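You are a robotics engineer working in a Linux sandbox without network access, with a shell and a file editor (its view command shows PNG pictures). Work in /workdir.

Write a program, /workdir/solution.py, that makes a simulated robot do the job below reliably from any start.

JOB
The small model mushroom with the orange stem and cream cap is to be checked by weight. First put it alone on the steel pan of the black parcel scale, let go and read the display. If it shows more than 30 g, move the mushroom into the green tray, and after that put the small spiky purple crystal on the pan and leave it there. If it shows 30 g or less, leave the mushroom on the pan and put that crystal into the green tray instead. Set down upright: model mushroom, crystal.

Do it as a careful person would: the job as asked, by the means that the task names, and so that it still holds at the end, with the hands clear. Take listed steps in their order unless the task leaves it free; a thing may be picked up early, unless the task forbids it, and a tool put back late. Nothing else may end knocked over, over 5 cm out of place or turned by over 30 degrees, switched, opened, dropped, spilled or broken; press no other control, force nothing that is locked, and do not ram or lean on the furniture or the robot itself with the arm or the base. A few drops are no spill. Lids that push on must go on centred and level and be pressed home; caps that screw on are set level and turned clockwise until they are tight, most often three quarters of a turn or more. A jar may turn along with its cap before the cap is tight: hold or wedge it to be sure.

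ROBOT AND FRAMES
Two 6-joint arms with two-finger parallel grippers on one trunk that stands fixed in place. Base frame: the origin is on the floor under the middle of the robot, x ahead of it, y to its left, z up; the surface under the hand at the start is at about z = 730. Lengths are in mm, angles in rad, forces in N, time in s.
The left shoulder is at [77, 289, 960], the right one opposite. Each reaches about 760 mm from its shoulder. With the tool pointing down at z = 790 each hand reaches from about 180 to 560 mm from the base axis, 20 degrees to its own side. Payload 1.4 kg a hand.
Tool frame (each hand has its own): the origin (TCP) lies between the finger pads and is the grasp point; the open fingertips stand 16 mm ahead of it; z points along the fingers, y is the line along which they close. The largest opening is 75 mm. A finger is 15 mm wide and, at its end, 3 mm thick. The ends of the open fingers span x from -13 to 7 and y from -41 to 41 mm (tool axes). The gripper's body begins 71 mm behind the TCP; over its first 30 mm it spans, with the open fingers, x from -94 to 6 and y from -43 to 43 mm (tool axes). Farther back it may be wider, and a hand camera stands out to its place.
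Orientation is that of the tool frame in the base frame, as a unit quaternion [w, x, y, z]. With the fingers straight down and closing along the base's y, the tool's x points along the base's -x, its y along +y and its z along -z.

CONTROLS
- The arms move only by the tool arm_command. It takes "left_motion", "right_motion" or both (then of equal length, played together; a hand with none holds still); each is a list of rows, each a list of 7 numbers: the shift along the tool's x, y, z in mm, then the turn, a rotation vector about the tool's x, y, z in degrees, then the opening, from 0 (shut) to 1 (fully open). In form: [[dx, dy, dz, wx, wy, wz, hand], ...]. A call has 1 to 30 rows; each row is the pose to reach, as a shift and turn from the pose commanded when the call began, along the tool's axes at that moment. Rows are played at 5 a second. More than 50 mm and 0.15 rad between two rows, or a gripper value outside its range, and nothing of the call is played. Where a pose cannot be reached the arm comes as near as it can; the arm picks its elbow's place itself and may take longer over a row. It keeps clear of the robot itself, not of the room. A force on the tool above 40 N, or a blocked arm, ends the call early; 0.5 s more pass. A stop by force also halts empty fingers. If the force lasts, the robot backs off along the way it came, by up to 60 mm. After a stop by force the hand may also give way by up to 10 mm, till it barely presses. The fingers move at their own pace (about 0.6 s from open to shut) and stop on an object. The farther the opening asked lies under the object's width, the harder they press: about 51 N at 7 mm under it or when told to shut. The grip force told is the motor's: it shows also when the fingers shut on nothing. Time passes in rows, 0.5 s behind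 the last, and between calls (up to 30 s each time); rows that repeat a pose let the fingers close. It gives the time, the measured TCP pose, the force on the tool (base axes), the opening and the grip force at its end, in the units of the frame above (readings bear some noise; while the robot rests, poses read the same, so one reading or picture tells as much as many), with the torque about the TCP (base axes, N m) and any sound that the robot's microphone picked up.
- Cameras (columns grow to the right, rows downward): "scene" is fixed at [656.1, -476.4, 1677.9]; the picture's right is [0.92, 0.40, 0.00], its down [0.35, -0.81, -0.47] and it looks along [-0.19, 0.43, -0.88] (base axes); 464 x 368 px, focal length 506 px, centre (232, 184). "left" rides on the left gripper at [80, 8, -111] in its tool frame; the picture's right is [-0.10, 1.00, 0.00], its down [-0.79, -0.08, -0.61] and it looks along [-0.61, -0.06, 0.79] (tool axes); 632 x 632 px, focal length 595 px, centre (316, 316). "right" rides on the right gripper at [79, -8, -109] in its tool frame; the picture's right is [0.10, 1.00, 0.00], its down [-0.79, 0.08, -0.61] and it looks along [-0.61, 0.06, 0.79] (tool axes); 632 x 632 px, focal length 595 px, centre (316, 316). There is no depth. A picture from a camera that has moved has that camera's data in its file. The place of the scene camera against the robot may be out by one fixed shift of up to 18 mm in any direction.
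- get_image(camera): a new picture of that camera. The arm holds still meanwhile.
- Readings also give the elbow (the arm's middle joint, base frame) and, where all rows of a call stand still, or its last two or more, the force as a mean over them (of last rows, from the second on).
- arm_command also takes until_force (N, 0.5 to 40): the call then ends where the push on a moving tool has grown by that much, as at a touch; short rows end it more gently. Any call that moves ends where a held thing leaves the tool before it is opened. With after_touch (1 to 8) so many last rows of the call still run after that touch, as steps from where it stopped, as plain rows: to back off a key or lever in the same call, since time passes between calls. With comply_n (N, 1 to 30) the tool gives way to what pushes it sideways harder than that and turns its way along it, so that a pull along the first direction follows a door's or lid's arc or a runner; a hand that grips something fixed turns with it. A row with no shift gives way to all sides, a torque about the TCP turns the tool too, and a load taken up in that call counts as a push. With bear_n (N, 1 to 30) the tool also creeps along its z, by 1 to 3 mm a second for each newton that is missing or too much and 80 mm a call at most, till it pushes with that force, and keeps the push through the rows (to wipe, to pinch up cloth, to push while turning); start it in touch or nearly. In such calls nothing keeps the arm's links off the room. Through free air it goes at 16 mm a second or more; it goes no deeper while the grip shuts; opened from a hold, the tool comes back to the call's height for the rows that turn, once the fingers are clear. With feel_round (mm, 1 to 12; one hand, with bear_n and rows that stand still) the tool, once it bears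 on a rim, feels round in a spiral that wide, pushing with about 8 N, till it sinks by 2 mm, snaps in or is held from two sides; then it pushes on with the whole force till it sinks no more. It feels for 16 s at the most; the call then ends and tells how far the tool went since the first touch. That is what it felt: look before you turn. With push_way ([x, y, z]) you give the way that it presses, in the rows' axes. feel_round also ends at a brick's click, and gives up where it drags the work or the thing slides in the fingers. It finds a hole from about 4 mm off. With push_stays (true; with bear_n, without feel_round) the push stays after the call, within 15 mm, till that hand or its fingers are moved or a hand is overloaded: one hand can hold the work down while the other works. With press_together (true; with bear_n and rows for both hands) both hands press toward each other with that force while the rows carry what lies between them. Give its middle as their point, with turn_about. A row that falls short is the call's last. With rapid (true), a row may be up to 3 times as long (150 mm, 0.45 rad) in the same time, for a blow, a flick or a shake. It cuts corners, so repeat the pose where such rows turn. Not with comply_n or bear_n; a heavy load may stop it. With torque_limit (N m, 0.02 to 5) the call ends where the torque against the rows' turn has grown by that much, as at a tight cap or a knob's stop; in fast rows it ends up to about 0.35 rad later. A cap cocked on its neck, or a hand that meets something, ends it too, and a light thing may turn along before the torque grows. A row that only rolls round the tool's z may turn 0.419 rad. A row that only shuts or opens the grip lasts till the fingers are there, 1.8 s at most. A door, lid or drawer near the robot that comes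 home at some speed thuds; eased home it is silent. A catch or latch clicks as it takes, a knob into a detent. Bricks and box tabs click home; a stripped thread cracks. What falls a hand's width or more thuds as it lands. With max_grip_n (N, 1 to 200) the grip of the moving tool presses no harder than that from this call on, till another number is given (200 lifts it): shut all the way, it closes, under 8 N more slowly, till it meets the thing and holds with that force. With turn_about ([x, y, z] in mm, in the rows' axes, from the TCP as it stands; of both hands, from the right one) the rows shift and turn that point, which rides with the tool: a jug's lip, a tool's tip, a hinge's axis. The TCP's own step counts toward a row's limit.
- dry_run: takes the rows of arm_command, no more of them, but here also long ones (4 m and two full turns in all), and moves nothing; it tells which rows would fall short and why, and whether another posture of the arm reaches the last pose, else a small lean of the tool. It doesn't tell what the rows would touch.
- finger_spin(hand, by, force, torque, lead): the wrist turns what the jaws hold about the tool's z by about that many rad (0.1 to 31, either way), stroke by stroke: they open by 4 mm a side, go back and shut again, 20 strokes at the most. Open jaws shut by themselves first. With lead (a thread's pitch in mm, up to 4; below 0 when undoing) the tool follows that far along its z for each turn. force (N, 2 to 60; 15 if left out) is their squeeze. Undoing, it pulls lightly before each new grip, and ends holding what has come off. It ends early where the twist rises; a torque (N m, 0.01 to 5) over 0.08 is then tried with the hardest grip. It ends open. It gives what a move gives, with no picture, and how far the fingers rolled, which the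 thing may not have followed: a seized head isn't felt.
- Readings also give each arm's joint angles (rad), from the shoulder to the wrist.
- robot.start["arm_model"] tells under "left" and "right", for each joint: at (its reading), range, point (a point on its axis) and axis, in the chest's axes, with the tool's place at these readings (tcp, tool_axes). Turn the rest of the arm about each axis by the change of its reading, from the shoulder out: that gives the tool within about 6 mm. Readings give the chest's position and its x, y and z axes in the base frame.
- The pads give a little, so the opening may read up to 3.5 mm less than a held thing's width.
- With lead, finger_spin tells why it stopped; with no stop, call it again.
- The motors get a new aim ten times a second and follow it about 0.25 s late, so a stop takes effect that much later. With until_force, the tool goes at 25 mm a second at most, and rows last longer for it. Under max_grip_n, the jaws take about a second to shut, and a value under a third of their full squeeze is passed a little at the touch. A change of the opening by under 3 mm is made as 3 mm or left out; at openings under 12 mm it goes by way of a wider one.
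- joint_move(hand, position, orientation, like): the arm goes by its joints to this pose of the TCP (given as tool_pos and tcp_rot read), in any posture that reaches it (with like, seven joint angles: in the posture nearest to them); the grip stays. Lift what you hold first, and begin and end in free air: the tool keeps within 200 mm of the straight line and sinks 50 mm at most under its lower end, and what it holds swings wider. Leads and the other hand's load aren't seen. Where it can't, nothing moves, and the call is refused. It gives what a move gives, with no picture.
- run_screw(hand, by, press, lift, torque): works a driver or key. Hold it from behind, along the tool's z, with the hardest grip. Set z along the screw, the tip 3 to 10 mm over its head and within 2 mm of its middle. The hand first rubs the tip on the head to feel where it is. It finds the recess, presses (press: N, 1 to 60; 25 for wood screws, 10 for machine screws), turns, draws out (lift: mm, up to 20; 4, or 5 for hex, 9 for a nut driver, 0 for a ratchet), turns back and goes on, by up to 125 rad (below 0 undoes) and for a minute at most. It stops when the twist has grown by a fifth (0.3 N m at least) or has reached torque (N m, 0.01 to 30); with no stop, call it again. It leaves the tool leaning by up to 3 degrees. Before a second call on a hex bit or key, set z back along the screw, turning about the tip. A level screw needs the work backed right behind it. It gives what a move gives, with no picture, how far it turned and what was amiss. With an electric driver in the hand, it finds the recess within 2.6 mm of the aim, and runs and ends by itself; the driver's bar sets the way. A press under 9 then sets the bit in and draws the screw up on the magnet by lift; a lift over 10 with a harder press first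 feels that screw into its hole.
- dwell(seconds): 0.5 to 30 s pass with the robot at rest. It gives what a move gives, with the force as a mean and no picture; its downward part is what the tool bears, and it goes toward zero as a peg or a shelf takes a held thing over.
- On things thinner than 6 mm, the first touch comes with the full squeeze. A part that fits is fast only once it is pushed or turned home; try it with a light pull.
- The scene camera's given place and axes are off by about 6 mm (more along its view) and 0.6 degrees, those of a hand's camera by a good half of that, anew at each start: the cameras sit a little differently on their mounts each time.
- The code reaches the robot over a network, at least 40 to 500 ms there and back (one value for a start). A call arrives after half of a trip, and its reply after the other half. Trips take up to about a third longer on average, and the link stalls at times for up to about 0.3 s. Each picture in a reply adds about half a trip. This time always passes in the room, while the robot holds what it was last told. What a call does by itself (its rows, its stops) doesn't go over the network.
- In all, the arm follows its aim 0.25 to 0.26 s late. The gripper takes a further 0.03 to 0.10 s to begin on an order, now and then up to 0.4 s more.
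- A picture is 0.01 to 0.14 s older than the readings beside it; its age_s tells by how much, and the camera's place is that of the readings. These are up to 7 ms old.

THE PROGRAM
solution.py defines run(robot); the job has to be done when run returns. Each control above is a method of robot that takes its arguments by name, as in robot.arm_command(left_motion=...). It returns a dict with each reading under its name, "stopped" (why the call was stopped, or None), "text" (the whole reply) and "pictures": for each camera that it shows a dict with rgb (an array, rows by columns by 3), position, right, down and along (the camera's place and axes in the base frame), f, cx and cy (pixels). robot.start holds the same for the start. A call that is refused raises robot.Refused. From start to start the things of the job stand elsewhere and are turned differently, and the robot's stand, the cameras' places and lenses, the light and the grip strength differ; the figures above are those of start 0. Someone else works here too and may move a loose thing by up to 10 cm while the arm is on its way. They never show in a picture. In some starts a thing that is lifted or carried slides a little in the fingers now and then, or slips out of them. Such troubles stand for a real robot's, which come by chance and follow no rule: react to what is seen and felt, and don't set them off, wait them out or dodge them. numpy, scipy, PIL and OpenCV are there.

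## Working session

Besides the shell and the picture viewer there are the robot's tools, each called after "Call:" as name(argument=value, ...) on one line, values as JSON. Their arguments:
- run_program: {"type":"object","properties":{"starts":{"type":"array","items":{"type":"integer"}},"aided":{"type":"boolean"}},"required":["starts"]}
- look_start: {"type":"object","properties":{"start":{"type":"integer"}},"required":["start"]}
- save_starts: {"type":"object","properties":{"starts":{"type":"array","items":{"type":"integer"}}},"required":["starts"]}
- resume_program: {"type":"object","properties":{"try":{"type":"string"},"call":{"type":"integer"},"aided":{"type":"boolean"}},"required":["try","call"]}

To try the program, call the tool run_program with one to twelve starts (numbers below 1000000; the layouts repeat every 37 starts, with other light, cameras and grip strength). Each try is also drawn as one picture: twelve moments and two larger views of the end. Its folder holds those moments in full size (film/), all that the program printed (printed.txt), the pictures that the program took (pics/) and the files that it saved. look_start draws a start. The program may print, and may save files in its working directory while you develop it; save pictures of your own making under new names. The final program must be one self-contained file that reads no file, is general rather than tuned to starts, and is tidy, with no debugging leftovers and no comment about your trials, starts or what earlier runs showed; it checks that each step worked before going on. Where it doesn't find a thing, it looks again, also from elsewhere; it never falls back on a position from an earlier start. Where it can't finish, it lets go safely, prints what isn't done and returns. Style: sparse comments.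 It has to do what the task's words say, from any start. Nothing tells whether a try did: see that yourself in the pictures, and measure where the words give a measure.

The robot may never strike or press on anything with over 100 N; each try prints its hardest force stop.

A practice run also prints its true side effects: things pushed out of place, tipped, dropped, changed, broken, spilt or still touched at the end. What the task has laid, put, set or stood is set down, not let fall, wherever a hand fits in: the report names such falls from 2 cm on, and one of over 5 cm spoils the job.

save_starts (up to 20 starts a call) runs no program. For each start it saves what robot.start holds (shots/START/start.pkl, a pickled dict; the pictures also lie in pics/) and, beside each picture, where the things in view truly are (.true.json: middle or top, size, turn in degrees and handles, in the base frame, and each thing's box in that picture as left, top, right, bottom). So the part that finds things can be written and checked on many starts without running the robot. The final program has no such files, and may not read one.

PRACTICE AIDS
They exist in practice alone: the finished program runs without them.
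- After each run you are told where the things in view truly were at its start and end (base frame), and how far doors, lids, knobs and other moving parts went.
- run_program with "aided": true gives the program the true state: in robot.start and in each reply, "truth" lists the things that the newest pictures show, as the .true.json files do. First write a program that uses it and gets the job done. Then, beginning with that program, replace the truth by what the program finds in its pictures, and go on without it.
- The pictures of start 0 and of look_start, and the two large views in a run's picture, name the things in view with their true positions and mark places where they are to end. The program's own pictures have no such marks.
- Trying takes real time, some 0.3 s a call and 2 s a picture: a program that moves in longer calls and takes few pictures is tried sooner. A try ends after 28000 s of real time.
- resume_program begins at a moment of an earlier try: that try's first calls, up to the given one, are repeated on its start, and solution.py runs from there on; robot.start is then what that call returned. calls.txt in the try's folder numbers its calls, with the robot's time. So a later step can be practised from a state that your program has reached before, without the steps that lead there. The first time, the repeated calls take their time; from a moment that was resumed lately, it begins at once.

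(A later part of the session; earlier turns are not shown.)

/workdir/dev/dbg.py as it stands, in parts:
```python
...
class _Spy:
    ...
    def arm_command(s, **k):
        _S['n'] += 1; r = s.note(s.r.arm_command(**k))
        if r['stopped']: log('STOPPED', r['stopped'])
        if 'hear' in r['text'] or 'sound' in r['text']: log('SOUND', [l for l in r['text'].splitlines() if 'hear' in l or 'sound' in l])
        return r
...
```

```bash
cd /workdir && cat src/4_job.py
```

```text
# ---------------------------------------------------------------- choosing grips

LEANS = np.radians(np.arange(-120, 151, 5))
Move = namedtuple("Move", "arm pick drop target")


def grips(arm, kind, pose, first):
    """For each lean of the fingers against the thing's axis: the cost and state of the best grip."""
    opening = kind.opening if first else min(kind.opening, AJAR)
    if stands(pose):
        ways = [(heading, 0, 0, 0) for heading in arm.bearing(pose.foot) + np.radians(np.arange(-100, 101, 12.5))]
    else:
        heading, slope = np.arctan2(pose.axis[1], pose.axis[0]), angle(pose.axis, UP)
        dodges = list(product((0, -0.2, 0.2), (0, 4, 8, 12)) if first else product([0], (0, 7)))
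        ways = [(*way, *dodge) for way in ((heading, -slope), (wrap(heading + np.pi), slope)) for dodge in dodges]
    headings, offsets, banks, lifts = np.array(ways).T
    states = np.zeros((len(LEANS), len(ways), 6))
    states[..., 3], states[..., 4], states[..., 5] = headings, banks, LEANS[:, None] + offsets
    states = moved(seated(kind, pose, states), np.outer(lifts, UP))
    usable = (states[..., 5] > -0.85) & (states[..., 5] < 1.06)
    tried = states[usable]
    costs = np.full(usable.shape, np.inf)
    costs[usable] = (arm.cost(tried, kind, opening) + 0.5 * arm.cost(stand_off(kind, tried), kind, opening)
                     + sum(2 * (span(tried, failed) < 70) for failed in arm.failed_grips))
    costs += ((states[..., 5] - 0.45) / 0.6) ** 2 + (banks / 0.12) ** 2 + (lifts / 7) ** 2
    return costs.min(axis=1), states[np.arange(len(LEANS)), costs.argmin(axis=1)]


def cheapest_move(arms, kind, poses, end_costs):
    """Cost and first move of the cheapest series of moves from the first pose to one with a finite end cost."""
    options = [[grips(arm, kind, pose, i == 0) for arm in arms] for i, pose in enumerate(poses)]
    costs = np.array([[cost for cost, _ in row] for row in options])
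    pairs = costs[:, None] + costs[None, :]
    reached, previous = dijkstra(pairs.min(axis=(2, 3)) + REGRIP_COST, indices=0, return_predecessors=True)
    step = np.argmin(reached + end_costs)
    total = reached[step] + end_costs[step]
    if not np.isfinite(total):
        return total, None
    while previous[step] != 0:
        step = previous[step]
    side, lean = np.unravel_index(pairs[0, step].argmin(), costs.shape[1:])
    return total, Move(arms[side], options[0][side][1][lean], options[step][side][1][lean], poses[step])


def nearest(points, target, count):
    return points[np.argsort(norm((points - target)[:, :2], axis=1))[:count]]


def plan(arms, room, kind, spots):
    """The next move toward one of the spots, by way of free places on the table where one grip won't do."""
    poses = [room.poses[kind]] + [Pose(point, UP) for point, _ in spots]
    end_costs = [np.inf] + [cost for _, cost in spots]
    total, move = cheapest_move(arms, kind, poses, end_costs)
    if total > 2.5 * REGRIP_COST:
        points = room.free_points(kind)
        stops = [Pose(point, UP) for point in nearest(points, np.zeros(3), 30)]
        if not stands(poses[0]):
            middles = np.vstack([nearest(points, arm.chain.base + [300, 0, 0], 12)[::2] for arm in arms])
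            stops += [Pose(middle, UP) for middle in middles]
            stops += [resting(kind, middle - kind.height / 2 * axis * [1, 1, 0], axis)
                      for middle in middles for axis in lying_axes(kind, 12)]
        total, move = cheapest_move(arms, kind, poses + stops, end_costs + [np.inf] * len(stops))
    if total > 90:
        raise Trouble(f"there is no safe way to move the {kind.name}")
    return move


# ---------------------------------------------------------------- the job

class Job:
    def __init__(self, robot):
        self.robot = robot
        self.room = Room()
        self.arms = [Arm(robot, side, self.room) for side in ("left", "right")]
        self.overviews = []
        self.fallen = set()
        self.alarmed = False
        self.to_do = ["weighing the mushroom", "putting the mushroom and the crystal where the weight says"]

    def scene(self):
        return View(self.robot.get_image(camera="scene")["pictures"]["scene"])

    def park(self, but=None):
        for arm in self.arms:
            if arm is not but and span(arm.state, arm.home) > 60:
                arm.travel(arm.home)

    def go(self, arm, state):
        self.park(but=arm)
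        arm.travel(state)

    def looks(self, arms, points, distance, elevation, each=4):
        """Pictures of the points from one place after another."""
        for arm in arms:
            for state in arm.viewpoints(points, distance, elevation)[:each]:
                try:
                    self.go(arm, state)
                except Trouble:
                    continue
                yield arm, arm.look()

    def nearest_first(self, point):
        return sorted(self.arms, key=lambda arm: norm(arm.chain.base - point) + 0.5 * norm(arm.point - point))

    # Finding things

    def survey(self):
        """Updates the places of the scale and the tray from the scene camera, with the arms out of its way."""
        room = self.room
        for aside in ([0, 0, 0], [-90, 50, 0], [-40, 110, 40], [-20, -100, 0]):
            if any(aside):
                for arm in self.arms:
                    arm.follow([moved(arm.home, aside * np.sign(arm.home[:3]))], 36)
            view = self.scene()
            if room.scale is None or shifted(view, room.scale.to_room(SCALE_SHAPE), room.things(15)):
                room.scale = find_scale(view) or room.scale
            if room.tray is None or shifted(view, room.tray.to_room(TRAY_SHAPE), room.things(15), view.green):
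                room.tray = find_tray(view) or room.tray
            if room.scale and room.tray:
                break
        return view

    def scout(self, arm):
        """Finds roughly, by hand camera, the scale or the tray that the scene camera does not show."""
        room, views = self.room, []
        for x, y, heading in (400, 220, 0), (400, 170, -0.6), (250, 170, -0.5), (250, 170, -0.1):
            arm.follow([np.array([x, y, OVERHEAD, heading, 0, 0.25])], 36)
            views.append(arm.look())
        near = np.array([550, 100, TABLE])
        dark = [(view, view.dark & view.table() & (view.margin() > 0), 1) for view in views]
        green = [(view, view.green, 1) for view in views]
        scale = room.scale or find_outline(dark, SCALE_SHAPE, near, np.prod(SCALE_SIZE))
        room.tray = room.tray or find_outline(green, TRAY_SHAPE, near, np.prod(TRAY_SIZE))
        if scale is None or room.tray is None:
            raise Trouble("the scale and the tray were not both found")
        room.scale = room.scale or facing(views, scale)

    def candidates(self, view, kind):
        """Upright poses for what may be the thing in the scene picture."""
        room = self.room
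        points = [view.on_plane(view.project(p), p[2] - TABLE + room.surface(p)) for p in spot(view, kind)]
        points = [p for p in points if min(norm((p - arm.chain.base)[:2]) for arm in self.arms) < 740]
        if room.ring is not None:
            points = [p for p in points if room.ring.beyond(p, (2 * RING_RADIUS - 60, RING_WIDTH)) > 0]
        return [Pose(room.under(p), UP) for p in points]

    def update(self, scene):
        """Updates the two things and the clutter from a scene picture; gives the things seen where they were."""
        poses, unmoved = self.room.poses, []
        for kind in (MUSHROOM, CRYSTAL):
            found = self.candidates(scene, kind)
            if found:
                last = poses.setdefault(kind, found[0])
                off, pose = min(((norm((pose.foot - last.foot)[:2]), pose) for pose in found), key=lambda item: item[0])
                if off < 18:
                    unmoved.append(kind)
                elif off < 130:
                    poses[kind] = pose
        self.room.map_clutter([scene] + self.overviews)
        return unmoved

    def calibrate(self, arm, plays):
        """Finds how far the hand truly is from its readings, from the outlines of the scale and the tray."""
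        for heading in (-0.25, 0.05, -0.5, 0.3, -0.1, 0.5, -0.35):
            if len(arm.tips) < 2:
                self.go(arm, np.array([290, 0.5 * arm.chain.base[1], OVERHEAD, heading, 0, 0.45]))
                arm.look()
        outlines = np.vstack([self.room.scale.to_room(SCALE_SHAPE), self.room.tray.to_room(TRAY_SHAPE[::3])])
        fits = 0
        for _ in self.looks([arm], outlines, 380, 0.85):
            fits += arm.align(plays)
            if fits == 2:
                break
        if fits == 0:
            raise Trouble(f"the {arm.side} camera did not find the scale")

    def look_round(self, arm, scene):
        """Takes pictures of the crowded side of the table, and finds the tall white ring in them."""
        views = [(scene, scene.white & morph(scene.table(), cv2.MORPH_DILATE, 10), 1)]
        near = np.array([self.room.scale.x, arm.chain.base[1], TABLE])
        stations = [(290, -150, -0.45, 0.3), (285, -475, 0.4, 0.3),
                    (340, -130, -0.7, 0.45), (260, -330, 0, 0.3), (300, -520, 0.5, 0.5)]
        for x, y, heading, tilt in stations:
            arm.travel(np.array([x, y, OVERHEAD + 10, heading, 0, tilt]))
            view = arm.look()
            self.overviews.append(view)
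            views.append((view, view.white & (view.margin() > -120), 0.5))
            if len(self.overviews) > 1:
                self.room.ring = find_outline(views, RING_SHAPE, near, 600)
                if self.room.ring is not None:
                    return

    def prepare(self):
        left, right = self.arms
        for arm in self.arms:
            arm.follow([np.r_[arm.state[:2], OVERHEAD, arm.state[3], 0, 0.35], arm.home], 36)
            arm.look()
        scene = self.survey()
        plays = (0 if self.room.scale else 25, 3 if self.room.tray else 25)
        if not (self.room.scale and self.room.tray):
            self.scout(left)
        self.calibrate(left, plays)
        self.calibrate(right, plays)
        self.look_round(right, scene)
        self.update(scene)
        self.room.unknown_below = TABLE

    def measure(self, view, kind, expected, within):
        """Pose of the thing resting near the expected one, by its size and by the surface under it."""
        found = []
        slack = 0.08 if stands(expected) else 0.25
        for pose in sightings(view, kind, expected, within, slack, [UP, *lying_axes(kind, 12)]):
            axis = settled_axis(kind, pose)
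            sight = unit(pose.foot - view.position)
            distance = norm(pose.foot - view.position)
            depth_spread, height_spread = 0.02 * distance + distance ** 2 / (900 * kind.radius), 3 + 0.015 * distance
            spread = np.hypot(sight[2] * depth_spread, height_spread)
            floating = (pose.foot - resting(kind, self.room.under(pose.foot), axis).foot)[2]
            point = grip_point(kind, pose) - sight * floating * sight[2] * (depth_spread / spread) ** 2
            if abs(floating) < 3.5 * spread:
                found.append((norm(point - grip_point(kind, expected)), Pose(point - kind.grip * axis, axis)))
        off, pose = min(found, key=lambda item: item[0], default=(np.inf, None))
        if off > within:
            return None
        self.room.poses[kind] = pose
        return pose

    def locate(self, kind, closely=False):
        """Finds the thing with the scene camera and, if in doubt, round its last place with the hand cameras."""
        self.park()
        scene = self.survey()
        last = self.room.poses.get(kind, Pose(self.room.scale.to_room([50, -220, TABLE]), UP))
        if kind in self.update(scene) and not closely:
            return
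        blobs = [pose.foot for pose in self.candidates(scene, kind)]
        for outline in scene.footprints(getattr(scene, kind.colour), PAN + 10):
            if 300 < cv2.contourArea(outline) < 1300 and np.ptp(outline, axis=0).max() < 58:
                blobs.append(np.r_[outline.mean(axis=0), TABLE])
        around = last.foot + 110 * level(np.arange(6) * np.pi / 3)
        for point in [*nearest(np.reshape(blobs, (-1, 3)), last.foot, 2), last.foot, *around]:
            guess = self.room.poses[kind] = Pose(self.room.under(point), UP)
            for _, view in self.looks(self.nearest_first(point)[:1], kind.envelope(guess, 20), 330, 0.72, each=2):
                if self.measure(view, kind, guess, 150) is not None:
                    self.room.map_clutter([scene] + self.overviews)
                    return
        self.room.poses[kind] = last
        raise Trouble(f"the {kind.name} was not found")

    # Handling things

    def aim_at(self, arm, kind, state, within):
        """The gripping state, moved to where the hand camera sees the thing now."""
        before, view = self.room.poses[kind], arm.look()
        if self.room.surface(before.foot) != TABLE and norm((state - arm.state)[:3]) > 30:
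            arm.align()
        pose = self.measure(view, kind, before, 130)
        if pose is None or norm(grip_point(kind, pose) - grip_point(kind, before)) > within:
            raise Trouble(f"the {kind.name} is not where it was")
        if angle(pose.axis, before.axis) > 0.4:
            raise Turned
        twist = 0 if stands(pose) else swing(before.axis, pose.axis)[2]
        return state + seated(kind, pose, state + [0, 0, 0, twist, 0, 0]) - seated(kind, before, state)

    def check_other(self, arm, handled):
        """Makes sure, once for each move, that the other thing has not been moved while the arm was on its way."""
        kind = CRYSTAL if handled is MUSHROOM else MUSHROOM
        pose = self.room.poses.get(kind)
        if pose is None or self.alarmed:
            return
        view = self.scene()
        top = view.purple if kind is CRYSTAL else (view.light > -0.4) & ~view.green
        if np.sum(top & view.covered([kind.envelope(pose, -8)])) < 5 and not arm.hides(view, grip_point(kind, pose)):
            self.alarmed = True
            raise Trouble(f"the {kind.name} is not where it was")

    def see_load(self, arm):
        """The pose of what lies between the fingers, in the tool's frame; seen end-on it can't be told."""
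        kind, held, _ = arm.load
        if angle(arm.eye - grip_point(kind, held), held.axis) < 0.55:
            return None
        view = arm.look()
        turned = [frames(arm.state) @ turn([0, pitch, 0]) @ held.axis for pitch in (-0.7, -0.35, 0.35, 0.7)]
        seen = (arm.to_tool(pose) for pose in sightings(view, kind, arm.to_room(held), 40, 0.2, turned))
        return next((pose for pose in seen if norm(grip_point(kind, pose)) < 45), None)

    def check_hold(self, arm):
        kind = arm.load.kind
        if arm.width < kind.widths[0]:
            raise Trouble(f"the {kind.name} is not in the fingers")
        seen = self.see_load(arm)
        if seen is not None:
            arm.load = arm.load._replace(pose=Pose(seen.foot, arm.load.bias @ seen.axis))

    def viewing_tilt(self, arm, kind, state):
        """The tilt to look with before a grip. A lying thing is best seen from above."""
        if stands(self.room.poses[kind]):
            return state[5]
        tilts = np.linspace(state[5], 0, 6)
        costs = arm.cost(stand_off(kind, np.array([np.r_[state[:5], tilt] for tilt in tilts])), kind)
        return tilts[np.argmin(costs + (tilts / 0.25) ** 2)]

    def pick(self, arm, kind, state):
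        tilt = self.viewing_tilt(arm, kind, state)
        self.go(arm, stand_off(kind, np.r_[state[:5], tilt]))
        arm.opening = kind.opening
        for _ in range(3):
            state = self.aim_at(arm, kind, state, 35)
            above = stand_off(kind, np.r_[state[:5], tilt])
            if norm((above - arm.state)[:3]) < 5 and abs(arm.width - kind.opening) < 4:
                break
            arm.follow([above], 14)
            arm.settle(above, 3)
        if abs(tilt - state[5]) > 0.01:
            arm.follow([stand_off(kind, state)], 20)
            arm.settle(stand_off(kind, state), 3)
        pose = self.room.poses[kind]
        in_plain_view = stands(pose) and self.room.surface(pose.foot) != TRAY_FLOOR
        arm.follow([moved(state, 6 * UP)], 14)
        for _ in range(4):
            if in_plain_view:
                state = self.aim_at(arm, kind, state, 15)
            if norm((state - arm.state)[:3]) < 3:
                break
            arm.settle(state, 2)
        if norm((state - arm.state)[:3]) > 7:
            raise Trouble(f"the fingers did not get round the {kind.name}")
        self.check_other(arm, kind)
        pose = self.room.poses[kind]
        arm.load = Load(kind, arm.to_tool(pose), np.eye(3))
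        seen = self.see_load(arm) if in_plain_view else None
        if seen is not None:
            # The thing is known to stand level on the surface, which shows the hand's remaining error.
            arm.load = arm.load._replace(bias=turn(swing(seen.axis, arm.load.pose.axis)))
            arm.correct_height(self.room.surface(pose.foot) - pose.foot[2])
        arm.close()
        if not kind.widths[0] < arm.width < kind.widths[1]:
            arm.load = None
            arm.grip(kind.opening)
            raise Trouble(f"the fingers did not close on the {kind.name}")
        lifted = moved(arm.state, self.room.hover(pose.foot))
        arm.follow([lifted], 12)
        arm.settle(lifted, 11)
        self.check_hold(arm)
        x, _, z = grip_point(kind, arm.load.pose)
        if kind is MUSHROOM and stands(pose) and (x > 7 or z > 13):
            raise Trouble(f"the {kind.name} slid to the edge of the pads")

    def setting_state(self, arm, state, target):
        """A state near this one that puts the load, as it now sits in the fingers, into the target pose."""
        held = arm.load.pose
        correction = swing(frames(state) @ held.axis, target.axis)
        options = list(product((0, -0.2, 0.2, -0.4, 0.4) if stands(target) else (0,), (1, 0.8, 0.6, 0.3, 0)))
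        rots = [turn(twist * UP) @ turn(share * correction) @ frames(state) for twist, share in options]
        states = np.array([state_of(target.foot - rot @ held.foot, rot) for rot in rots])
        flaws = [(twist / 0.2) ** 2 + ((1 - share) * norm(correction) / 0.04) ** 2 for twist, share in options]
        return states[np.argmin(arm.cost(states) + flaws)]

    def place(self, arm, state, target, watch=False):
        room, kind = self.room, arm.load.kind
        rise = room.hover(target.foot)
        # The wrist gives way outward at the touch, so the aim lies a little short.
        target = target._replace(foot=target.foot - 5 * level(arm.bearing(target.foot)))
        state = self.setting_state(arm, state, target)
        arm.travel(moved(state, rise))
        for _ in range(3):
            self.check_hold(arm)
            if room.surface(target.foot) == TRAY_FLOOR:
                arm.align()
            state = self.setting_state(arm, state, target)
            if span(arm.state, moved(state, rise)) < 7:
                break
            arm.settle(moved(state, rise), 3)
        if watch:
            view, load = self.scene(), [kind.envelope(Pose(target.foot + rise, UP), 18)] + room.things(15)
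            if (shifted(view, room.tray.to_room(TRAY_SHAPE), load, view.green)
                    or shifted(view, room.scale.to_room(SCALE_SHAPE), load)):
                raise Trouble("the tray or the scale is not where it was")
        arm.follow([moved(state, 11 * UP)], 8)
        self.check_hold(arm)
        arm.touch_down(state[:3] - 22 * UP)
        room.poses[kind] = Pose(arm.to_room(arm.load.pose).foot, target.axis)
        self.release(arm, kind)

    def release(self, arm, kind):
        arm.load = None
        arm.grip(min(arm.width + 9, OPEN))
        between_walls = self.room.surface(arm.state[:3]) == TRAY_FLOOR
        arm.grip(min(kind.opening - 9 * between_walls, AJAR))
        self.withdraw(arm, kind)
        arm.opening = OPEN

    def withdraw(self, arm, kind):
        over_rim = moved(arm.state, UP * max(TRAY_RIM + 20 - arm.state[2], 0))
        arm.follow([over_rim, stand_off(kind, arm.state)], 14)

    def back_off(self, arm, kind, move, origin):
        """After trouble: puts back what is still held and takes the hand up."""
        if arm.load is None:
            arm.failed_grips.append(move.pick)
        elif arm.still_holds():
            self.place(arm, move.pick, resting(kind, self.room.under(origin.foot), origin.axis))
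            return
        else:
            self.fallen.add(kind)
            self.room.poses[kind] = Pose(self.room.under(arm.state[:3]), UP)
        arm.load = None
        if arm.state[2] < CARRY + kind.height:
            self.withdraw(arm, kind)
        arm.grip(OPEN)

    def move(self, kind, goal):
        self.room.ground(kind)
        move = plan(self.arms, self.room, kind, self.room.spots(goal))
        try:
            self.pick(move.arm, kind, move.pick)
            self.place(move.arm, move.drop, move.target, watch=True)
        except Trouble as trouble:
            self.back_off(move.arm, kind, move, self.room.poses[kind])
            if isinstance(trouble, Turned):
                return
            raise
        self.fallen.discard(kind)
        self.alarmed = False
        if self.measure(move.arm.look(), kind, self.room.poses[kind], 60) is None:
            raise Trouble(f"the {kind.name} is not where it was set down")

    def bring(self, kind, goal):
        """Moves the thing until it is seen to stand at the goal."""
        in_doubt = False
        for _ in range(8):
            try:
                self.locate(kind, closely=in_doubt)
                for _ in range(4):
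                    if self.room.stands_on(kind, goal) and kind not in self.fallen:
                        return
                    self.move(kind, goal)
            except Trouble as trouble:
                print(f"Trying again: {trouble}.")
                self.let_go()
            in_doubt = True
        raise Trouble(f"the {kind.name} could not be brought to the {goal}")

    def let_go(self):
        """Sets down whatever a hand still holds, right where it is."""
        for arm in self.arms:
            if arm.load is not None:
                with suppress(Trouble):
                    if arm.still_holds():
                        arm.touch_down(np.r_[arm.state[:2], TABLE])
                self.release(arm, arm.load.kind)

    def read_display(self):
        """The grams shown, once two views agree on them."""
        scale = self.room.scale
        window = scale.to_room(slab((44, 84), 8, PAN) + [DISPLAY_MIDDLE, 0, 0])
        readings = []
        for arm, view in self.looks(self.arms, window, 270, 1.08):
            arm.align()
            face = display_face(view, scale)
            grams = None if face is None else read_face(face)
            if grams is not None:
                if any(abs(grams - other) <= 1 and (grams > LIMIT_G) == (other > LIMIT_G) for other in readings):
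                    return grams
                readings.append(grams)
        return None

    def weigh(self):
        for _ in range(3):
            self.bring(MUSHROOM, "pan")
            grams = self.read_display()
            self.locate(MUSHROOM)
            alone = CRYSTAL not in self.room.poses or self.room.surface(self.room.poses[CRYSTAL].foot) != PAN
            if grams and alone and self.room.stands_on(MUSHROOM, "pan"):
                return grams
        raise Trouble("no weight was read with the mushroom alone on the pan")

    def work(self):
        self.prepare()
        grams = self.weigh()
        print(f"The display shows {grams} g.")
        goals = [(MUSHROOM, "tray"), (CRYSTAL, "pan")] if grams > LIMIT_G else [(MUSHROOM, "pan"), (CRYSTAL, "tray")]
        self.to_do = [f"standing the {kind.name} on the {goal}" for kind, goal in goals] + ["the last check"]
        for kind, goal in goals:
            self.bring(kind, goal)
            self.to_do.pop(0)
        for kind, goal in goals:
            self.bring(kind, goal)
        self.park()


def run(robot):
    job = Job(robot)
    try:
        job.work()
        print("Done.")
    except Exception as trouble:
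        for step in (job.let_go, job.park):
            with suppress(Exception):
                step()
        print(f"Stopped: {trouble}. Not done: {'; '.join(job.to_do)}.")
```

```bash
cd /workdir && cat src/3_arm.py
```

```text
# ---------------------------------------------------------------- the room

class Room:
    """Where things stand, and what it costs to come near them."""

    CELL = 4
    GRID = np.moveaxis(np.mgrid[150:1000:CELL, -700:500:CELL, TABLE + 20:TABLE + 21], 0, -1)[:, :, 0]

    def __init__(self):
        self.scale = self.tray = self.ring = None
        self.poses = {}
        self.layers = []
        self.inland = None
        self.unknown_below = TABLE + 210

    def things(self, spare):
        return [kind.envelope(pose, spare) for kind, pose in self.poses.items()]

    def map_clutter(self, views):
        """Maps the other things on the table; each cell is judged by the first view that shows it."""
        taken = np.zeros(self.GRID.shape[:2], bool)
        known = [self.scale.to_room(SCALE_SHAPE), self.tray.to_room(TRAY_SHAPE), *self.things(6)]
        for view in reversed(views):
            bulk = view.blank()
            cv2.fillPoly(bulk, contours(view.grey, (70 * view.f / (view.position[2] - TABLE)) ** 2), 1)
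            hidden = morph(view.covered(known) | (bulk > 0) | ~view.table(), cv2.MORPH_DILATE, 3)
            pixels = view.project(self.GRID)
            shown = sample(~hidden, pixels) > 0.5
            taken[shown] = sample(morph(~view.wood & ~hidden, cv2.MORPH_OPEN, 1), pixels)[shown] > 0.5
        taken = morph(taken, cv2.MORPH_OPEN, 1)
        bulky = morph(morph(taken, cv2.MORPH_CLOSE, 2), cv2.MORPH_OPEN, 7)
        self.layers = [(self.CELL * ndimage.distance_transform_edt(~cells), TABLE + height)
                       for cells, height in ((taken, 42), (bulky, 90)) if cells.any()]
        self.inland = morph(sample(views[0].table(), views[0].project(self.GRID)) > 0.5, cv2.MORPH_ERODE, 15)

    def free_points(self, kind):
        """Points of the table where the thing may be left for a moment."""
        points = self.GRID[::8, ::8][self.inland[::8, ::8]] * [1, 1, 0] + TABLE * UP
        points = points[self.risk((points + 45 * UP)[:, None], 38, kind) < 0.3]
        return points[(self.scale.beyond(points, SCALE_SIZE) > 50) & (self.tray.beyond(points, TRAY_SIZE) > 50)]

    def surface(self, point):
        if self.scale.beyond(point, SCALE_SIZE) < 0:
            return PAN
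        return TRAY_FLOOR if self.tray.beyond(point, TRAY_SIZE) < 0 else TABLE

    def under(self, point):
        return np.r_[point[:2], self.surface(point)]

    def ground(self, kind):
        """Takes a small error out of the thing's height."""
        foot, axis = self.poses[kind]
        pose = resting(kind, self.under(foot), axis)
        if norm(pose.foot - foot) < 9:
            self.poses[kind] = pose

    def hover(self, point):
        """How far a thing is held over this point after lifting it and before setting it down."""
        return UP * (38 if self.surface(point) == TRAY_FLOOR else 26)

    def stands_on(self, kind, goal):
        pose = self.poses[kind]
        if goal == "pan":
            return stands(pose) and self.scale.beyond(pose.foot - PAN_MIDDLE * level(self.scale.yaw), PAN_SIZE) < -22
        return stands(pose) and self.tray.beyond(pose.foot, TRAY_SIZE) < -8

    def spots(self, goal):
        """Points to set a thing down on, each with a cost."""
        if goal == "pan":
            return [(self.scale.to_room([PAN_MIDDLE + x, y, PAN]), np.hypot(x, y) / 50)
                    for x, y in product((-25, 0, 25), repeat=2)]
        return [(self.tray.to_room([x, 0, TRAY_FLOOR]), (x / 25) ** 2) for x in (-40, -30, -15, 0, 15, 30, 40)]

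    def risk(self, centres, radii, skip=None):
        """Cost of a body of spheres being here; skip is the thing being handled."""
        def block(aside, top, *limits):
            return crowding(clearance(aside, z - top) - radii, *limits)

        z = centres[..., 2]
        risk = crowding(z - self.unknown_below - radii, (7, 4), (2, 1.2))
        risk += block(self.scale.beyond(centres, SCALE_SIZE), PAN, (9, 4), (2, 1.2))
        risk += block(norm((centres - self.scale.to_room(TARE_BUTTON))[..., :2], axis=-1) - 14, PAN + 12, (14, 6))
        risk += block(abs(self.tray.beyond(centres, TRAY_SIZE) + 2) - 2, TRAY_RIM, (12, 6), (2, 1.2))
        cells = np.moveaxis((centres - self.GRID[0, 0])[..., :2] / self.CELL, -1, 0)
        for distances, top in self.layers:
            risk += block(ndimage.map_coordinates(distances, cells, order=1, mode="nearest"), top, (18, 9))
        for kind, pose in self.poses.items():
            if kind is not skip:
                middle = pose.foot + pose.axis * kind.height / 2
                aside = norm((centres - middle)[..., :2], axis=-1) - kind.radius * (1 if stands(pose) else 1.5)
                risk += block(aside, middle[2] + kind.height / 2, (24, 6))
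        if self.ring is not None:
            own = self.ring.to_own(centres)
            radial = np.hypot(own[..., 0], np.maximum(z - RING_MIDDLE, 0)) - RING_RADIUS
            risk += crowding(clearance(abs(own[..., 1]) - RING_WIDTH / 2 - 3, radial) - radii, (35, 12), (17, 4))
        return risk


# ---------------------------------------------------------------- the arms

class Chain:
    """Closed-form kinematics; joints: yaw, shoulder, elbow, pitch, swing, roll."""

    USED = [0, 1, 3, 4, 5, 6]

    def __init__(self, model, chest):
        points = np.array(model["point"])[self.USED] + chest
        axes = np.array(model["axis"])[self.USED]
        tcp = np.array(model["tcp"]) + chest
        rot = Rotation.from_matrix(np.array(model["tool_axes"]).T).as_matrix()
        wrist = points[4] - axes[4] * ((points[4] - points[3]) @ axes[4])
        self.base = np.r_[points[0, :2], points[1, 2]]
        self.offset = norm(points[1] - self.base)
        self.lengths = norm(np.diff([*points[1:4], wrist], axis=0), axis=1)
        self.tool = (tcp - wrist) @ rot
        q = self.solve(tcp, rot)
        side = level(q[0] + np.pi / 2)
        sign = np.sign(np.sum(axes * [UP, -side, side, side, np.cross(wrist - points[3], side), rot[:, 2]], axis=1))
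        travel = (np.array(model["range"]) - np.array(model["at"])[:, None])[self.USED]
        self.low, self.high = np.sort(q[:, None] + sign[:, None] * travel).T

    def solve(self, point, rot):
        """Joint angles for tool poses; the elbow's is negative where a pose is out of reach."""
        upper, fore, neck = self.lengths
        wrist = point - rot @ self.tool - self.base
        yaw = np.arctan2(wrist[..., 1], wrist[..., 0])
        out, along = level(yaw), rot[..., 2]
        sideways = np.arcsin(np.clip(np.sum(along * level(yaw + np.pi / 2), -1), -1, 1))
        dip = np.arctan2(np.sum(along * out, -1), -along[..., 2]) - np.pi / 2
        r = np.sum(wrist * out, -1) - self.offset - neck * np.cos(dip)
        h = wrist[..., 2] - neck * np.sin(dip)
        c = (r ** 2 + h ** 2 - upper ** 2 - fore ** 2) / (2 * upper * fore)
        elbow = np.arccos(np.clip(c, -1, 1)) - np.arccosh(np.maximum(c, 1))
        shoulder = np.arctan2(h, r) + np.arctan2(fore * np.sin(elbow), upper + fore * np.cos(elbow))
        back = np.sin(dip)[..., None] * out - np.cos(dip)[..., None] * UP
        roll = np.arctan2(-np.sum(rot[..., 1] * back, -1), np.sum(rot[..., 0] * back, -1))
        return np.stack([yaw, shoulder, elbow, shoulder - elbow - dip, sideways, roll], -1)

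    def links(self, q):
        """Places of the elbow and the two wrist joints."""
        slopes = np.cumsum(q[..., 1:4] * [1, -1, -1], -1)[..., None]
        out = level(q[..., :1])
        steps = (np.cos(slopes) * out + np.sin(slopes) * UP) * self.lengths[:, None]
        return self.base + self.offset * out + np.cumsum(steps, -2)

    def pose(self, q):
        turns = [q[0], np.pi / 2 - q[1] + q[2] + q[3], -q[4]]
        rot = Rotation.from_euler("ZYX", turns).as_matrix() @ turn(q[5] * UP)
        return self.links(q)[2] + rot @ self.tool, rot


class Arm:
    """One arm with its gripper and camera. States are in the room's frame, readings in the robot's."""

    # Errors of the readings: an offset of each joint and a shift of the whole arm.
    FIRST_DOUBT = np.diag([0.025, 0.025, 0.025, 0.06, 0.04, 0.05, 20, 14, 8]) ** 2
    FRESH_DOUBT = np.diag([0.002, 0.003, 0.003, 0.006, 0.005, 0.005, 2, 2, 2]) ** 2
    TIPS = np.array([[5.5, -39.3, 15.4], [5.5, 39.3, 15.4]])
    FRICTION_LAG = np.array([3, 11, 8, 5, 6, 5]) / 1000
    # The hand as spheres in the tool's frame: x, y, z, radius.
    BODY = [[x, y, -86, 23] for x in (-12, -44, -76) for y in (-32, 0, 32)] + [[-44, 0, -125, 44], [-50, 0, -186, 66]]
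    BRACKET = [[50, 0, -125, 15], [20, 0, -130, 15]]
    FINGER = np.array([[2.5, 2, 13, 3], [-10, 2, 13, 3], [-4, 2, 5, 7], [-5, 3, -8, 9], [-8, 5, -29, 14],
                       [-5, 14, -56, 14], [-30, 9, -58, 18], [-58, 14, -65, 14], [-84, 14, -65, 15]])

    def __init__(self, robot, side, room):
        self.robot, self.side, self.room = robot, side, room
        self.chain = Chain(robot.start["arm_model"][side], np.array(robot.start["chest position"]))
        self.errors, self.doubt = np.zeros(9), self.FIRST_DOUBT
        self.opening = OPEN
        self.load = None
        self.failed_grips = []
        self.lags = np.array([self.FRICTION_LAG] * 2)
        self.take_readings(robot.start)
        self.reset_aim()
        self.view = View(robot.start["pictures"][side])
        self.eye, self.eye_rot = (self.view.position - self.point) @ self.rot, self.rot.T @ self.view.rot
        self.tips, self.tips_seen = {}, []
        self.note_tips()
        outward_heading = np.sign(self.chain.base[1]) * 0.75
        self.home = np.r_[(self.chain.base + 290 * level(outward_heading))[:2], OVERHEAD, outward_heading, 0, 0.35]

    def take_readings(self, reply):
        self.point = np.array(reply[f"{self.side}_tool_pos"], float)
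        self.rot = Rotation.from_quat(np.roll(reply[f"{self.side}_tcp_rot"], -1)).as_matrix()
        self.width = reply[f"{self.side}_grip_width"]

    def reset_aim(self):
        self.aim = (self.point, self.rot)
        self.way = np.zeros(6)

    def true_pose(self, errors):
        point, rot = self.chain.pose(self.chain.solve(self.point, self.rot) + errors[:6])
        return point + errors[6:], rot

    @property
    def state(self):
        return state_of(*self.true_pose(self.errors))

    def to_tool(self, pose):
        point, rot = self.true_pose(self.errors)
        return Pose((pose.foot - point) @ rot, pose.axis @ rot)

    def to_room(self, pose):
        point, rot = self.true_pose(self.errors)
        return Pose(point + rot @ pose.foot, rot @ pose.axis)

    def joints(self, states):
        return self.chain.solve(states[..., :3] - self.errors[6:], frames(states)) - self.errors[:6]

    def bearing(self, point):
        return np.arctan2(*(point - self.chain.base)[1::-1])

    # Moving

    def command(self, aims, **options):
        for first in range(0, len(aims), 30):
            point, rot = self.aim
            batch = aims[first:first + 30]
            rows = [np.r_[(p - point) @ rot, np.degrees(rotation_vector(rot.T @ r)), self.opening / OPEN].tolist()
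                    for p, r in batch]
            try:
                reply = self.robot.arm_command(**{f"{self.side}_motion": rows}, **options)
            except self.robot.Refused as refusal:
                raise Trouble(f"a move of the {self.side} arm was refused: {refusal}") from None
            self.aim = batch[-1]
            self.take_readings(reply)
            if reply["stopped"] or "out of reach" in reply["text"] or norm(self.aim[0] - self.point) > 45:
                self.reset_aim()
                raise Trouble(f"the {self.side} arm stopped: {reply['stopped'] or 'it fell short'}")

    def follow(self, waypoints, pace):
        """Moves through the states at pace mm a row, leading each joint by the lag that friction gives it."""
        path = [self.state]
        for goal in waypoints:
            path += list(np.linspace(path[-1], goal, int(span(path[-1], goal) / pace) + 2)[1:])
        start, *targets = self.joints(np.array(path))
        reached, aimed, aims = start, self.chain.solve(*self.aim), [self.aim]
        lead = aimed - start
        for target in targets:
            step = target - reached
            moving = abs(step) > 0.0012
            way = np.where(moving, np.sign(step), self.way)
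            lead = np.where(way == self.way, lead, 0.85 * way * np.where(way > 0, *self.lags))
            lead += (0.85 * way * self.FRICTION_LAG - lead) * min(1, 2 * abs(step).max())
            (p0, r0), (p1, r1) = aims[-1], self.chain.pose(target + lead)
            parts = int(max(norm(p1 - p0) / 46, norm(rotation_vector(r0.T @ r1)) / 0.14)) + 1
            aims += [self.chain.pose(q) for q in np.linspace(aimed, target + lead, parts + 1)[1:]]
            reached, aimed, self.way = np.where(moving, target, reached), target + lead, way
        self.command(aims[1:])
        end = self.joints(self.state)
        lag = np.clip(self.way * (aimed - end), 0, 2.5 * self.FRICTION_LAG)
        for lags, way in zip(self.lags, (1, -1)):
            np.copyto(lags, lag, where=(self.way == way) & (way * (end - start) > 0.002))

    def settle(self, goal, tolerance):
        for _ in range(4):
            bears_on_something = self.point[2] - self.aim[0][2] > 11 and goal[2] < self.state[2]
            if span(self.state, goal) < tolerance or bears_on_something:
                break
            self.follow([goal], 12)

    def nudge(self, shift):
        self.command([(self.aim[0] + shift, self.aim[1])])

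    def grip(self, opening):
        self.opening = opening
        self.command([self.aim] * 3, max_grip_n=GRIP_N)

    def close(self):
        # A thing that settles between the closing fingers can end the call early.
        try:
            self.grip(0)
        except Trouble:
            self.grip(0)

    def still_holds(self):
        self.close()
        return self.width > self.load.kind.widths[0]

    def touch_down(self, lowest):
        """Lowers the hand toward the lowest point until it stops following, then takes the pressure off."""
        # A pressed wrist gives way outward, so each step draws in a little.
        step = -3 * UP - level(self.bearing(lowest))
        stalled = 0.0
        while stalled < 6.5:
            point = self.state[:3]
            if point[2] < lowest[2]:
                raise Trouble("nothing was felt under the load")
            self.nudge(step + np.clip(0.5 * (lowest - point), -2, 2) * [1, 1, 0])
            sunk = point[2] - self.state[2]
            stalled = stalled + 3 - max(sunk, 0) if sunk < 2 else 0.0
        self.nudge(stalled * UP)

    # Planning

    def spheres(self, states, links, opening):
        """Centres and radii of spheres that stand for the camera, the hand, its load, the wrist and the forearm."""
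        finger = self.FINGER + [0, opening / 2, 0, 0]
        camera = self.eye - 10 * self.eye_rot[:, 2]
        spheres = [[*camera, 27], self.BRACKET, self.BODY, finger, finger * [1, -1, 1, 1]]
        if self.load is not None:
            spheres.append(np.insert(self.load.kind.envelope(self.load.pose, -7), 3, 7, axis=1))
        spheres = np.vstack(spheres)
        hand = states[..., None, :3] + spheres[:, :3] @ np.swapaxes(frames(states), -1, -2)
        elbow, bend, wrist = np.moveaxis(links + self.errors[6:], -2, 0)
        ahead = np.cross(wrist - bend, np.cross(UP, bend - elbow))
        motor = wrist + 58 * ahead / norm(ahead, axis=-1, keepdims=True)
        forearm = np.stack([*np.linspace(elbow, bend, 5), motor], -2)
        return np.concatenate([hand, forearm], -2), np.r_[spheres[:, 3], [48] * 5, 38]

    def hides(self, view, point):
        centres, radii = self.spheres(self.state, self.chain.links(self.joints(self.state)), self.width)
        return np.any(norm(np.cross(centres - point, unit(view.position - point)), axis=1) < radii + 5)

    def cost(self, states, skip=None, opening=None):
        """How near these states come to the joints' limits, the robot itself and the things in the room."""
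        q = self.joints(states)
        links = self.chain.links(q)
        centres, radii = self.spheres(states, links, opening or self.width)
        risk = self.room.risk(centres, radii, skip if self.load is None else self.load.kind)
        upper_arm = np.linspace(self.chain.base, links[..., 0, :], 6, axis=-2) + self.errors[6:]
        risk += crowding(norm(upper_arm - centres[..., :1, :], axis=-1), (100, 7))
        x, _, z = np.moveaxis(centres - self.errors[6:], -1, 0)
        risk += crowding(clearance(x - TRUNK_FRONT, z - TRUNK_TOP) - radii, (22, 3))
        risk += crowding(np.minimum(q - self.chain.low, self.chain.high - q), (0.2, 0.04))
        return risk + crowding(q[..., 2:3], (0.8, 0.3), (0.3, 0.05)) + 0.2 * np.sum(q[..., 4:] ** 2, axis=-1)

    def route(self, goal):
        """Two states on the way to the goal that keep the path clear and a load low."""
        start, rng = self.state, np.random.default_rng(0)

        def judge(vias):
            corners = np.concatenate([[[start]] * len(vias), vias, [[goal]] * len(vias)], axis=1)
            states = np.linspace(corners[:, :-1], corners[:, 1:], 16, axis=2)
            costs = self.cost(states)
            height = 0
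            if self.load is not None:
                height = excess(states[..., 2] + frames(states)[..., 2, :] @ self.load.pose.foot, CARRY, 20)
            lengths = span(corners[:, :-1], corners[:, 1:])
            return np.sum((1 + 2.5 * costs + height).mean(axis=2) * lengths, axis=1), costs

        straight = np.linspace(start, goal, 4)[1:3]
        vias = [straight] + [moved([start, goal], rise * UP) for rise in (30, 70, 140)]
        vias = np.array(vias + [moved([start, goal], np.outer(OVERHEAD - np.array([start[2], goal[2]]), UP))])
        for spread in (90, 70, 50, 30, 20, 10):
            scatter = spread * np.array([1, 1, 0.5, 0.005, 0, 0.001]) * rng.normal(size=(50, 2, 6))
            vias = np.concatenate([vias, vias[rng.integers(len(vias), size=50)] + scatter])
            vias = vias[np.argsort(judge(vias)[0])[:5]]
        costs = judge(vias[:1])[1].ravel()
        if costs.max() > max(costs[0], costs[-1]) + 12:
            raise Trouble(f"the {self.side} arm has no clear way")
        return [*vias[0], goal]

    def travel(self, goal):
        if span(self.state, goal) > 10:
            self.follow(self.route(goal), 36 if self.load is None else 20)

    def viewpoints(self, points, distance, elevation):
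        """States from which the camera sees the points; the best come first and differ from each other."""
        middle = points.mean(axis=0)
        headings, tilts = np.arange(-1.2, 1.3, 0.3), np.arange(-0.3, 0.7, 0.15)
        stretches, rows = (0.85, 1, 1.2, 1.5, 1.9), (-0.38, -0.27, -0.1, 0.08)
        heading, tilt, stretch, row = np.array(list(product(headings, tilts, stretches, rows))).T
        states = np.zeros((len(tilt), 6))
        states[:, 3], states[:, 5] = self.bearing(middle) + heading, tilt
        rot = frames(states)
        sight = np.einsum("nij,nj->ni", rot @ self.eye_rot, np.c_[0 * row, np.sin(row), np.cos(row)])
        eyes = middle - distance * stretch[:, None] * sight
        states[:, :3] = eyes - rot @ self.eye
        local = (points - eyes[:, None]) @ rot @ self.eye_rot
        pixels = self.view.f * local[..., :2] / np.maximum(local[..., 2:], 5) + self.view.centre
        hidden = np.clip((35 - unhidden(pixels)) / 60, 0, 1).mean(axis=1)
        costs = self.cost(states)
        flaws = 14 * hidden + 3 * abs(stretch - 1) + ((np.arcsin(-sight[:, 2]) - elevation) / 0.2) ** 2
        chosen = []
        for i in np.argsort(3 * costs + flaws):
            if len(chosen) < 4 and costs[i] < 3 and all(span(states[i], other) > 90 for other in chosen):
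                chosen.append(states[i])
        return chosen

    # Seeing

    def note_tips(self):
        """Keeps the pixel of each open fingertip once two pictures agree on it."""
        for i, expected in enumerate(self.view.project(self.TIPS @ self.rot.T + self.point)):
            pixel = finger_tip(self.view, expected) if i not in self.tips and self.width > OPEN - 1.5 else None
            if pixel is not None:
                if any(norm(pixel - other) < 2.5 for other in self.tips_seen):
                    self.tips[i] = pixel
                self.tips_seen.append(pixel)

    def true_eye(self):
        """Where the camera sits on the hand, judged by the fingertips."""
        if len(self.tips) < 2:
            return self.eye
        rays = self.view.ray([self.tips[0], self.tips[1]]) @ self.view.rot @ self.eye_rot.T
        depths = np.linalg.lstsq((rays * [[1], [-1]]).T, self.TIPS[0] - self.TIPS[1], rcond=None)[0]
        eye = (self.TIPS - rays * depths[:, None]).mean(axis=0)
        return eye if norm(eye - self.eye) < 13 else self.eye

    def look(self):
        self.view = View(self.robot.get_image(camera=self.side)["pictures"][self.side], self.view.reference)
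        self.rot = self.view.rot @ self.eye_rot.T
        self.point = self.view.position - self.rot @ self.eye
        self.note_tips()
        return self.placed_view()

    def placed_view(self):
        eye, (point, rot) = self.true_eye(), self.true_pose(self.errors)
        self.view.position, self.view.rot = point + rot @ eye, rot @ self.eye_rot
        return self.view

    def sensitivity(self):
        """The tool's shift and turn for each of the errors."""
        point, rot = self.true_pose(self.errors)
        poses = [self.true_pose(self.errors + step) for step in 1e-4 * np.eye(9)]
        return 1e4 * np.array([np.r_[p - point, rotation_vector(r @ rot.T)] for p, r in poses]).T

    def align(self, plays=(0, 0)):
        """Improves the errors from the scale and the tray in the last picture; tells whether they showed."""
        room, root = self.room, np.linalg.cholesky(self.doubt + self.FRESH_DOUBT)
        fit = register(self.view, self.state[:3], self.sensitivity() @ root, (room.scale, room.tray), plays)
        if fit is not None:
            self.errors, self.doubt = self.errors + root @ fit[0], root @ fit[1] @ root.T
            room.scale, room.tray = fit[2]
            self.placed_view()
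        return fit is not None

    def correct_height(self, rise):
        slope, doubt = self.sensitivity()[2], self.doubt + self.FRESH_DOUBT
        gain = doubt @ slope / (slope @ doubt @ slope + 3)
        self.errors, self.doubt = self.errors + gain * rise, doubt - np.outer(gain, slope @ doubt)
```

```bash
cd /workdir && grep -n -E "#(9[0-9]|10[0-9]) " runs/041_start248/log.txt | cut -c1-200; sed -n '104,109p' runs/041_start248/calls.txt | cut -c1-500; cat runs/041_start248/printed.txt | cut -c1-300
```

```text
133:163.6 #90 grip 0 47.9 [463.  109.1 782.1]
134:165.0 #91 follow l to [463.  109.1 808.1  -0.2   0.   39.8] err [-3.8  1.9 -4.5 -0.1  0.4 -0.9] lead [ 5.6 -2.1  9. ] w 47.9
135:165.0 #92 check_hold grip in tool [-7.9 -0.3 -9.8] axis [ 1.3 -0.8] foot [458.1 111.4 771.1] true None
136:165.0 #92 pick ok
137:165.0 #92 route [523.6 125.4 805.6  -9.3   0.1  38.6] [598.4 136.4 801.6  -7.2  -0.1  40.8] cost [0.1 0.  0.2]
138:169.6 #93 follow l to [683.  167.4 804.4 -12.   -0.4  40.3] err [-1.6 -0.1 -1.5  0.1 -0.1 -0.4] lead [ 1.4  1.2 -2. ] w 47.9
139:169.6 #94 check_hold grip in tool [-8.4  0.3 -8.1] axis [-0.1  1.2] foot [682.7 166.4 769.3] true None
140:169.6 #94 align left True [-3.5 -3.4 -0.4 -0.3 -0.2 -0.1] [ 0.  -0.1 -0.1  1.3  0.3  1. ] [ 8.3 -1.8 -2. ]
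141:172.5 #96 follow l to [681.3 167.3 778.4 -12.    0.5  39.7] err [-2.8  1.4 -3.1 -0.1 -0.1 -0.8] lead [5.6 1.7 1.9] w 47.9
142:172.5 #97 check_hold grip in tool [-8.3 -0.2 -9.3] axis [ 1.7 -1.1] foot [677.6 169.3 742.9] true None
143:174.3 #98 nudge [ 0.5 -0.5 -3. ] [679.9 168.4 775.9]
144:175.4 #99 nudge [-0.3 -0.3 -3. ] [679.8 168.5 772.1]
145:176.5 #100 nudge [-0.2 -0.4 -3. ] [681.7 168.  771.6]
146:177.6 #101 nudge [-1.2 -0.1 -3. ] [682.6 167.5 770.6]
147:178.6 #102 nudge [-1.6  0.1 -3. ] [684.3 167.1 768.1]
148:179.7 #103 nudge [-2.5  0.3 -3. ] [684.9 166.8 768.2]
149:180.7 #104 nudge [-2.8  0.5 -3. ] [684.7 166.  767.9]
150:181.8 #105 nudge [-2.7  0.9 -3. ] [684.9 166.2 768.1]
151:182.9 #106 nudge [0.  0.  8.7] [682.8 167.3 768.5]
152:185.0 #107 grip TROUBLE the left arm stopped: it fell short
153:185.0 #107 place TROUBLE the left arm stopped: it fell short
154:187.4 #108 follow l to [608.  182.5 825.  -12.1   0.5  42.7] err [-12.8   4.4 -11.5   0.1   0.   -0.5] lead [13.1 -4.5 15.4] w 57.0
155:188.9 #109 grip 75.0 74.9 [595.1 186.9 813.2]
156:188.9 #109 route [476.8 295.1 888.3   3.2   0.3  34. ] [362.9 405.7 958.4  22.    0.2  27.1] cost [0. 0. 0.]
104 180.7 s arm_command
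105 181.8 s arm_command
106 182.9 s arm_command
107 185.0 s arm_command
108 187.4 s arm_command
109 188.9 s arm_command
The display shows 55 g.
Trying again: the mushroom is not where it was.
Trying again: the left arm stopped: it fell short.
Done.
```

```bash
cd /workdir && cp solution.py dev/solution_dbg_041.py && cat > solution.py <<'EOF'
def run(robot):
    print(robot.start["text"][:900])
    r = robot.arm_command(left_motion=[[0, 0, 0, 0, 0, 0, 56.9 / 75]] * 3, max_grip_n=20)
    print(r["stopped"], r["text"][:900])
EOF
grep -n "GRIP_N\|^CARRY\|CARRY =\|def stand_off" -A0 src/1_base.py; grep -n "def stand_off" -A8 src/*.py; ls runs | tail -8
```

```text
26:CARRY = TABLE + 42
--
37:GRIP_N = 25
--
222:def stand_off(kind, states):
src/1_base.py:222:def stand_off(kind, states):
src/1_base.py-223-    """States above and behind these grips, with the fingers over the thing's top and all of it in view."""
src/1_base.py-224-    back = kind.rise * np.tan(np.clip(states[..., 5:] + kind.slant, -0.3, 0.98))
src/1_base.py-225-    return moved(states, kind.rise * UP - back * level(states[..., 3]))
src/1_base.py-226-
src/1_base.py-227-
040_start209
041_start222
041_start225
041_start227
041_start231
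041_start240
041_start248
041_start337
```

Call:
resume_program(try="041_start248", call=106)

```text
start 248: the program ran to its end; ended at 185 s after 1 calls; force stops 0; side effects: none; picture: runs/042_start248/film.png
truly, at the start (base frame, mm): model mushroom middle [653.0, -229.0, 761.0], turned -95.0 degrees; parcel scale pan top [518.0, 140.0, 748.0], turned -90.0 degrees; finished parts tray middle [681.0, 166.0, 740.0], turned 88.0 degrees; model crystal middle [530.0, 10.0, 751.0], turned 107.0 degrees; parcel scale tare button middle [414.0, 85.0, 749.0], slid to -0.0 (shut 0.0, open 2.0); parcel scale middle [500.0, 140.0, 739.0], turned -90.0 degrees; ring diorama middle [500.0, -315.0, 829.0], turned -142.0 degrees; model cat middle [419.0, -218.0, 750.0], turned -126.0 degrees; model penguin middle [435.0, -100.0, 747.0], turned -144.0 degrees; model frog middle [500.0, -110.0, 745.0], turned -142.0 degrees; model turtle middle [436.0, -158.0, 738.0], turned -121.0 degrees
truly, at the end (base frame, mm): parcel scale pan top [518.0, 140.0, 748.0], turned -90.0 degrees; finished parts tray middle [681.0, 166.0, 740.0], turned 88.0 degrees; model crystal middle [530.0, 10.0, 751.0], turned 107.0 degrees; parcel scale middle [500.0, 140.0, 739.0], turned -90.0 degrees; model frog middle [890.0, 30.0, 757.0], turned -137.0 degrees; jointed lizard middle [794.0, -68.0, 741.0], turned -152.0 degrees; first jointed lizard first link middle [756.0, -92.0, 738.0], turned to 14.0 degrees (shut -30.0, open 30.0); parcel scale tare button middle [414.0, 85.0, 749.0], slid to -0.0 (shut 0.0, open 2.0); first jointed lizard second link middle [738.0, -114.0, 738.0], turned to 18.0 degrees (shut -30.0, open 30.0); first jointed lizard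 third link middle [724.0, -141.0, 737.0], turned to 7.9 degrees (shut -30.0, open 30.0); model frog middle [500.0, -110.0, 745.0], turned -142.0 degrees; first jointed lizard fourth link middle [709.0, -166.0, 736.0], turned to -16.9 degrees (shut -30.0, open 30.0); first jointed lizard fifth link middle [687.0, -185.0, 736.0], turned to -23.1 degrees (shut -30.0, open 30.0); ring diorama middle [500.0, -315.0, 829.0], turned -142.0 degrees; second jointed lizard first link middle [813.0, -167.0, 738.0], turned to 14.0 degrees (shut -30.0, open 30.0); model penguin middle [435.0, -100.0, 747.0], turned -144.0 degrees
truly, parts that move: parcel scale tare button slides from 0 (shut) to 2 (open) mm: -0 at the start, -0 to -0 on the way, -0 at the end; first jointed lizard sixth link turns from -30 (shut) to 30 (open) degrees: -14 at the start, -14.3 to -14 on the way, -14.3 at the end; first jointed lizard fifth link turns from -30 (shut) to 30 (open) degrees: -22 at the start, -23.1 to -22 on the way, -23.1 at the end; first jointed lizard fourth link turns from -30 (shut) to 30 (open) degrees: -16 at the start, -16.9 to -16 on the way, -16.9 at the end; first jointed lizard third link turns from -30 (shut) to 30 (open) degrees: 8 at the start, 7.9 to 8 on the way, 7.9 at the end; first jointed lizard second link turns from -30 (shut) to 30 (open) degrees: 18 at the start, 18 to 18 on the way, 18 at the end; second jointed lizard fifth link turns from -30 (shut) to 30 (open) degrees: -22 at the start, -22 to -22 on the way, -22 at the end; second jointed lizard fourth link turns from -30 (shut) to 30 (open) degrees: -16 at the start, -16 to -16 on the way, -16 at the end
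time_s: 182.9
left_tool_pos: [678.4, 166.3, 773.6]
left_tcp_rot: [0.369, 0.091, 0.924, -0.04]
left_wrist_force: [7.3, -1.0, 0.2]
left_ft_torque: [-0.02, -0.07, -0.01]
left_grip_width: 47.9
left_grasp_force: 21.6
left_joint angles: [0.213, 1.161, 0.0, 1.005, 0.215, 1.576, 0.014]
left_elbow: [315.9, 245.0, 1065.0]
right_tool_pos: [268.9, -497.0, 1006.9]
right_tcp_rot: [0.16, 0.365, 0.915, -0.055]
right_wrist_force: [-2.7, 1.5, -2.2]
right_ft_torque: [-0.06, 0.0, -0.03]
right_grip_width: 74.9
right_grasp_force: 0.1
right_joint angles: [-0.766, -0.086, 0.0, 1.796, 1.091, 1.552, -0.003]
right_elbow: [58.0, -298.0, 1223.2]
left joints allow a turn about the tool's z of: [2.094, -2.094]
chest position: [-0.0, 0.0, 960.0]
chest axes: [[1.0, 0.0, 0.0], [0.0, 1.0, 0.0], [0.0, 0.0, 1.0]]
None time_s: 185.0
left_tool_pos: [679.5, 165.3, 774.4]
left_tcp_rot: [0.372, 0.092, 0.923, -0.041]
left_wrist_force: [-0.1, -0.6, -0.8]
left_mean force: [0.21, 0.1, 0.1]
left_ft_torque: [-0.03, 0.02, 0.02]
left_grip_width: 57.0
left_grasp_force: 0.0
left_joint angles: [0.213, 1.161, 0.0, 1.005, 0.208, 1.574, 0.014]
left_elbow: [316.1, 244.1, 1065.2]
left hand out of reach, approached as far as the arm can: row 1 (row 1: the arm can't take that pose from this posture; short by 0.0 mm and 0.052 rad)
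right_tool_pos: [268.9, -497.0, 1006.9]
right_tcp_rot: [0.16, 0.365, 0.915, -0.055]
right_wrist_force: [-2.1, 2.4, -3.3]
right_mean force: [-2.14, 2.46, -2.65]
right_ft_torque: [-0.04, -0.05, 0.01]
right_grip_width: 74.9
right_grasp_force: 0.0
right_joint angles: [-0.766, -0.086, 0.0, 1.796, 1.091, 1.552, -0.003]
right_elbow: [58.0, -298.0, 1223.2]
left joints allow a turn about the tool's z of: [2
```

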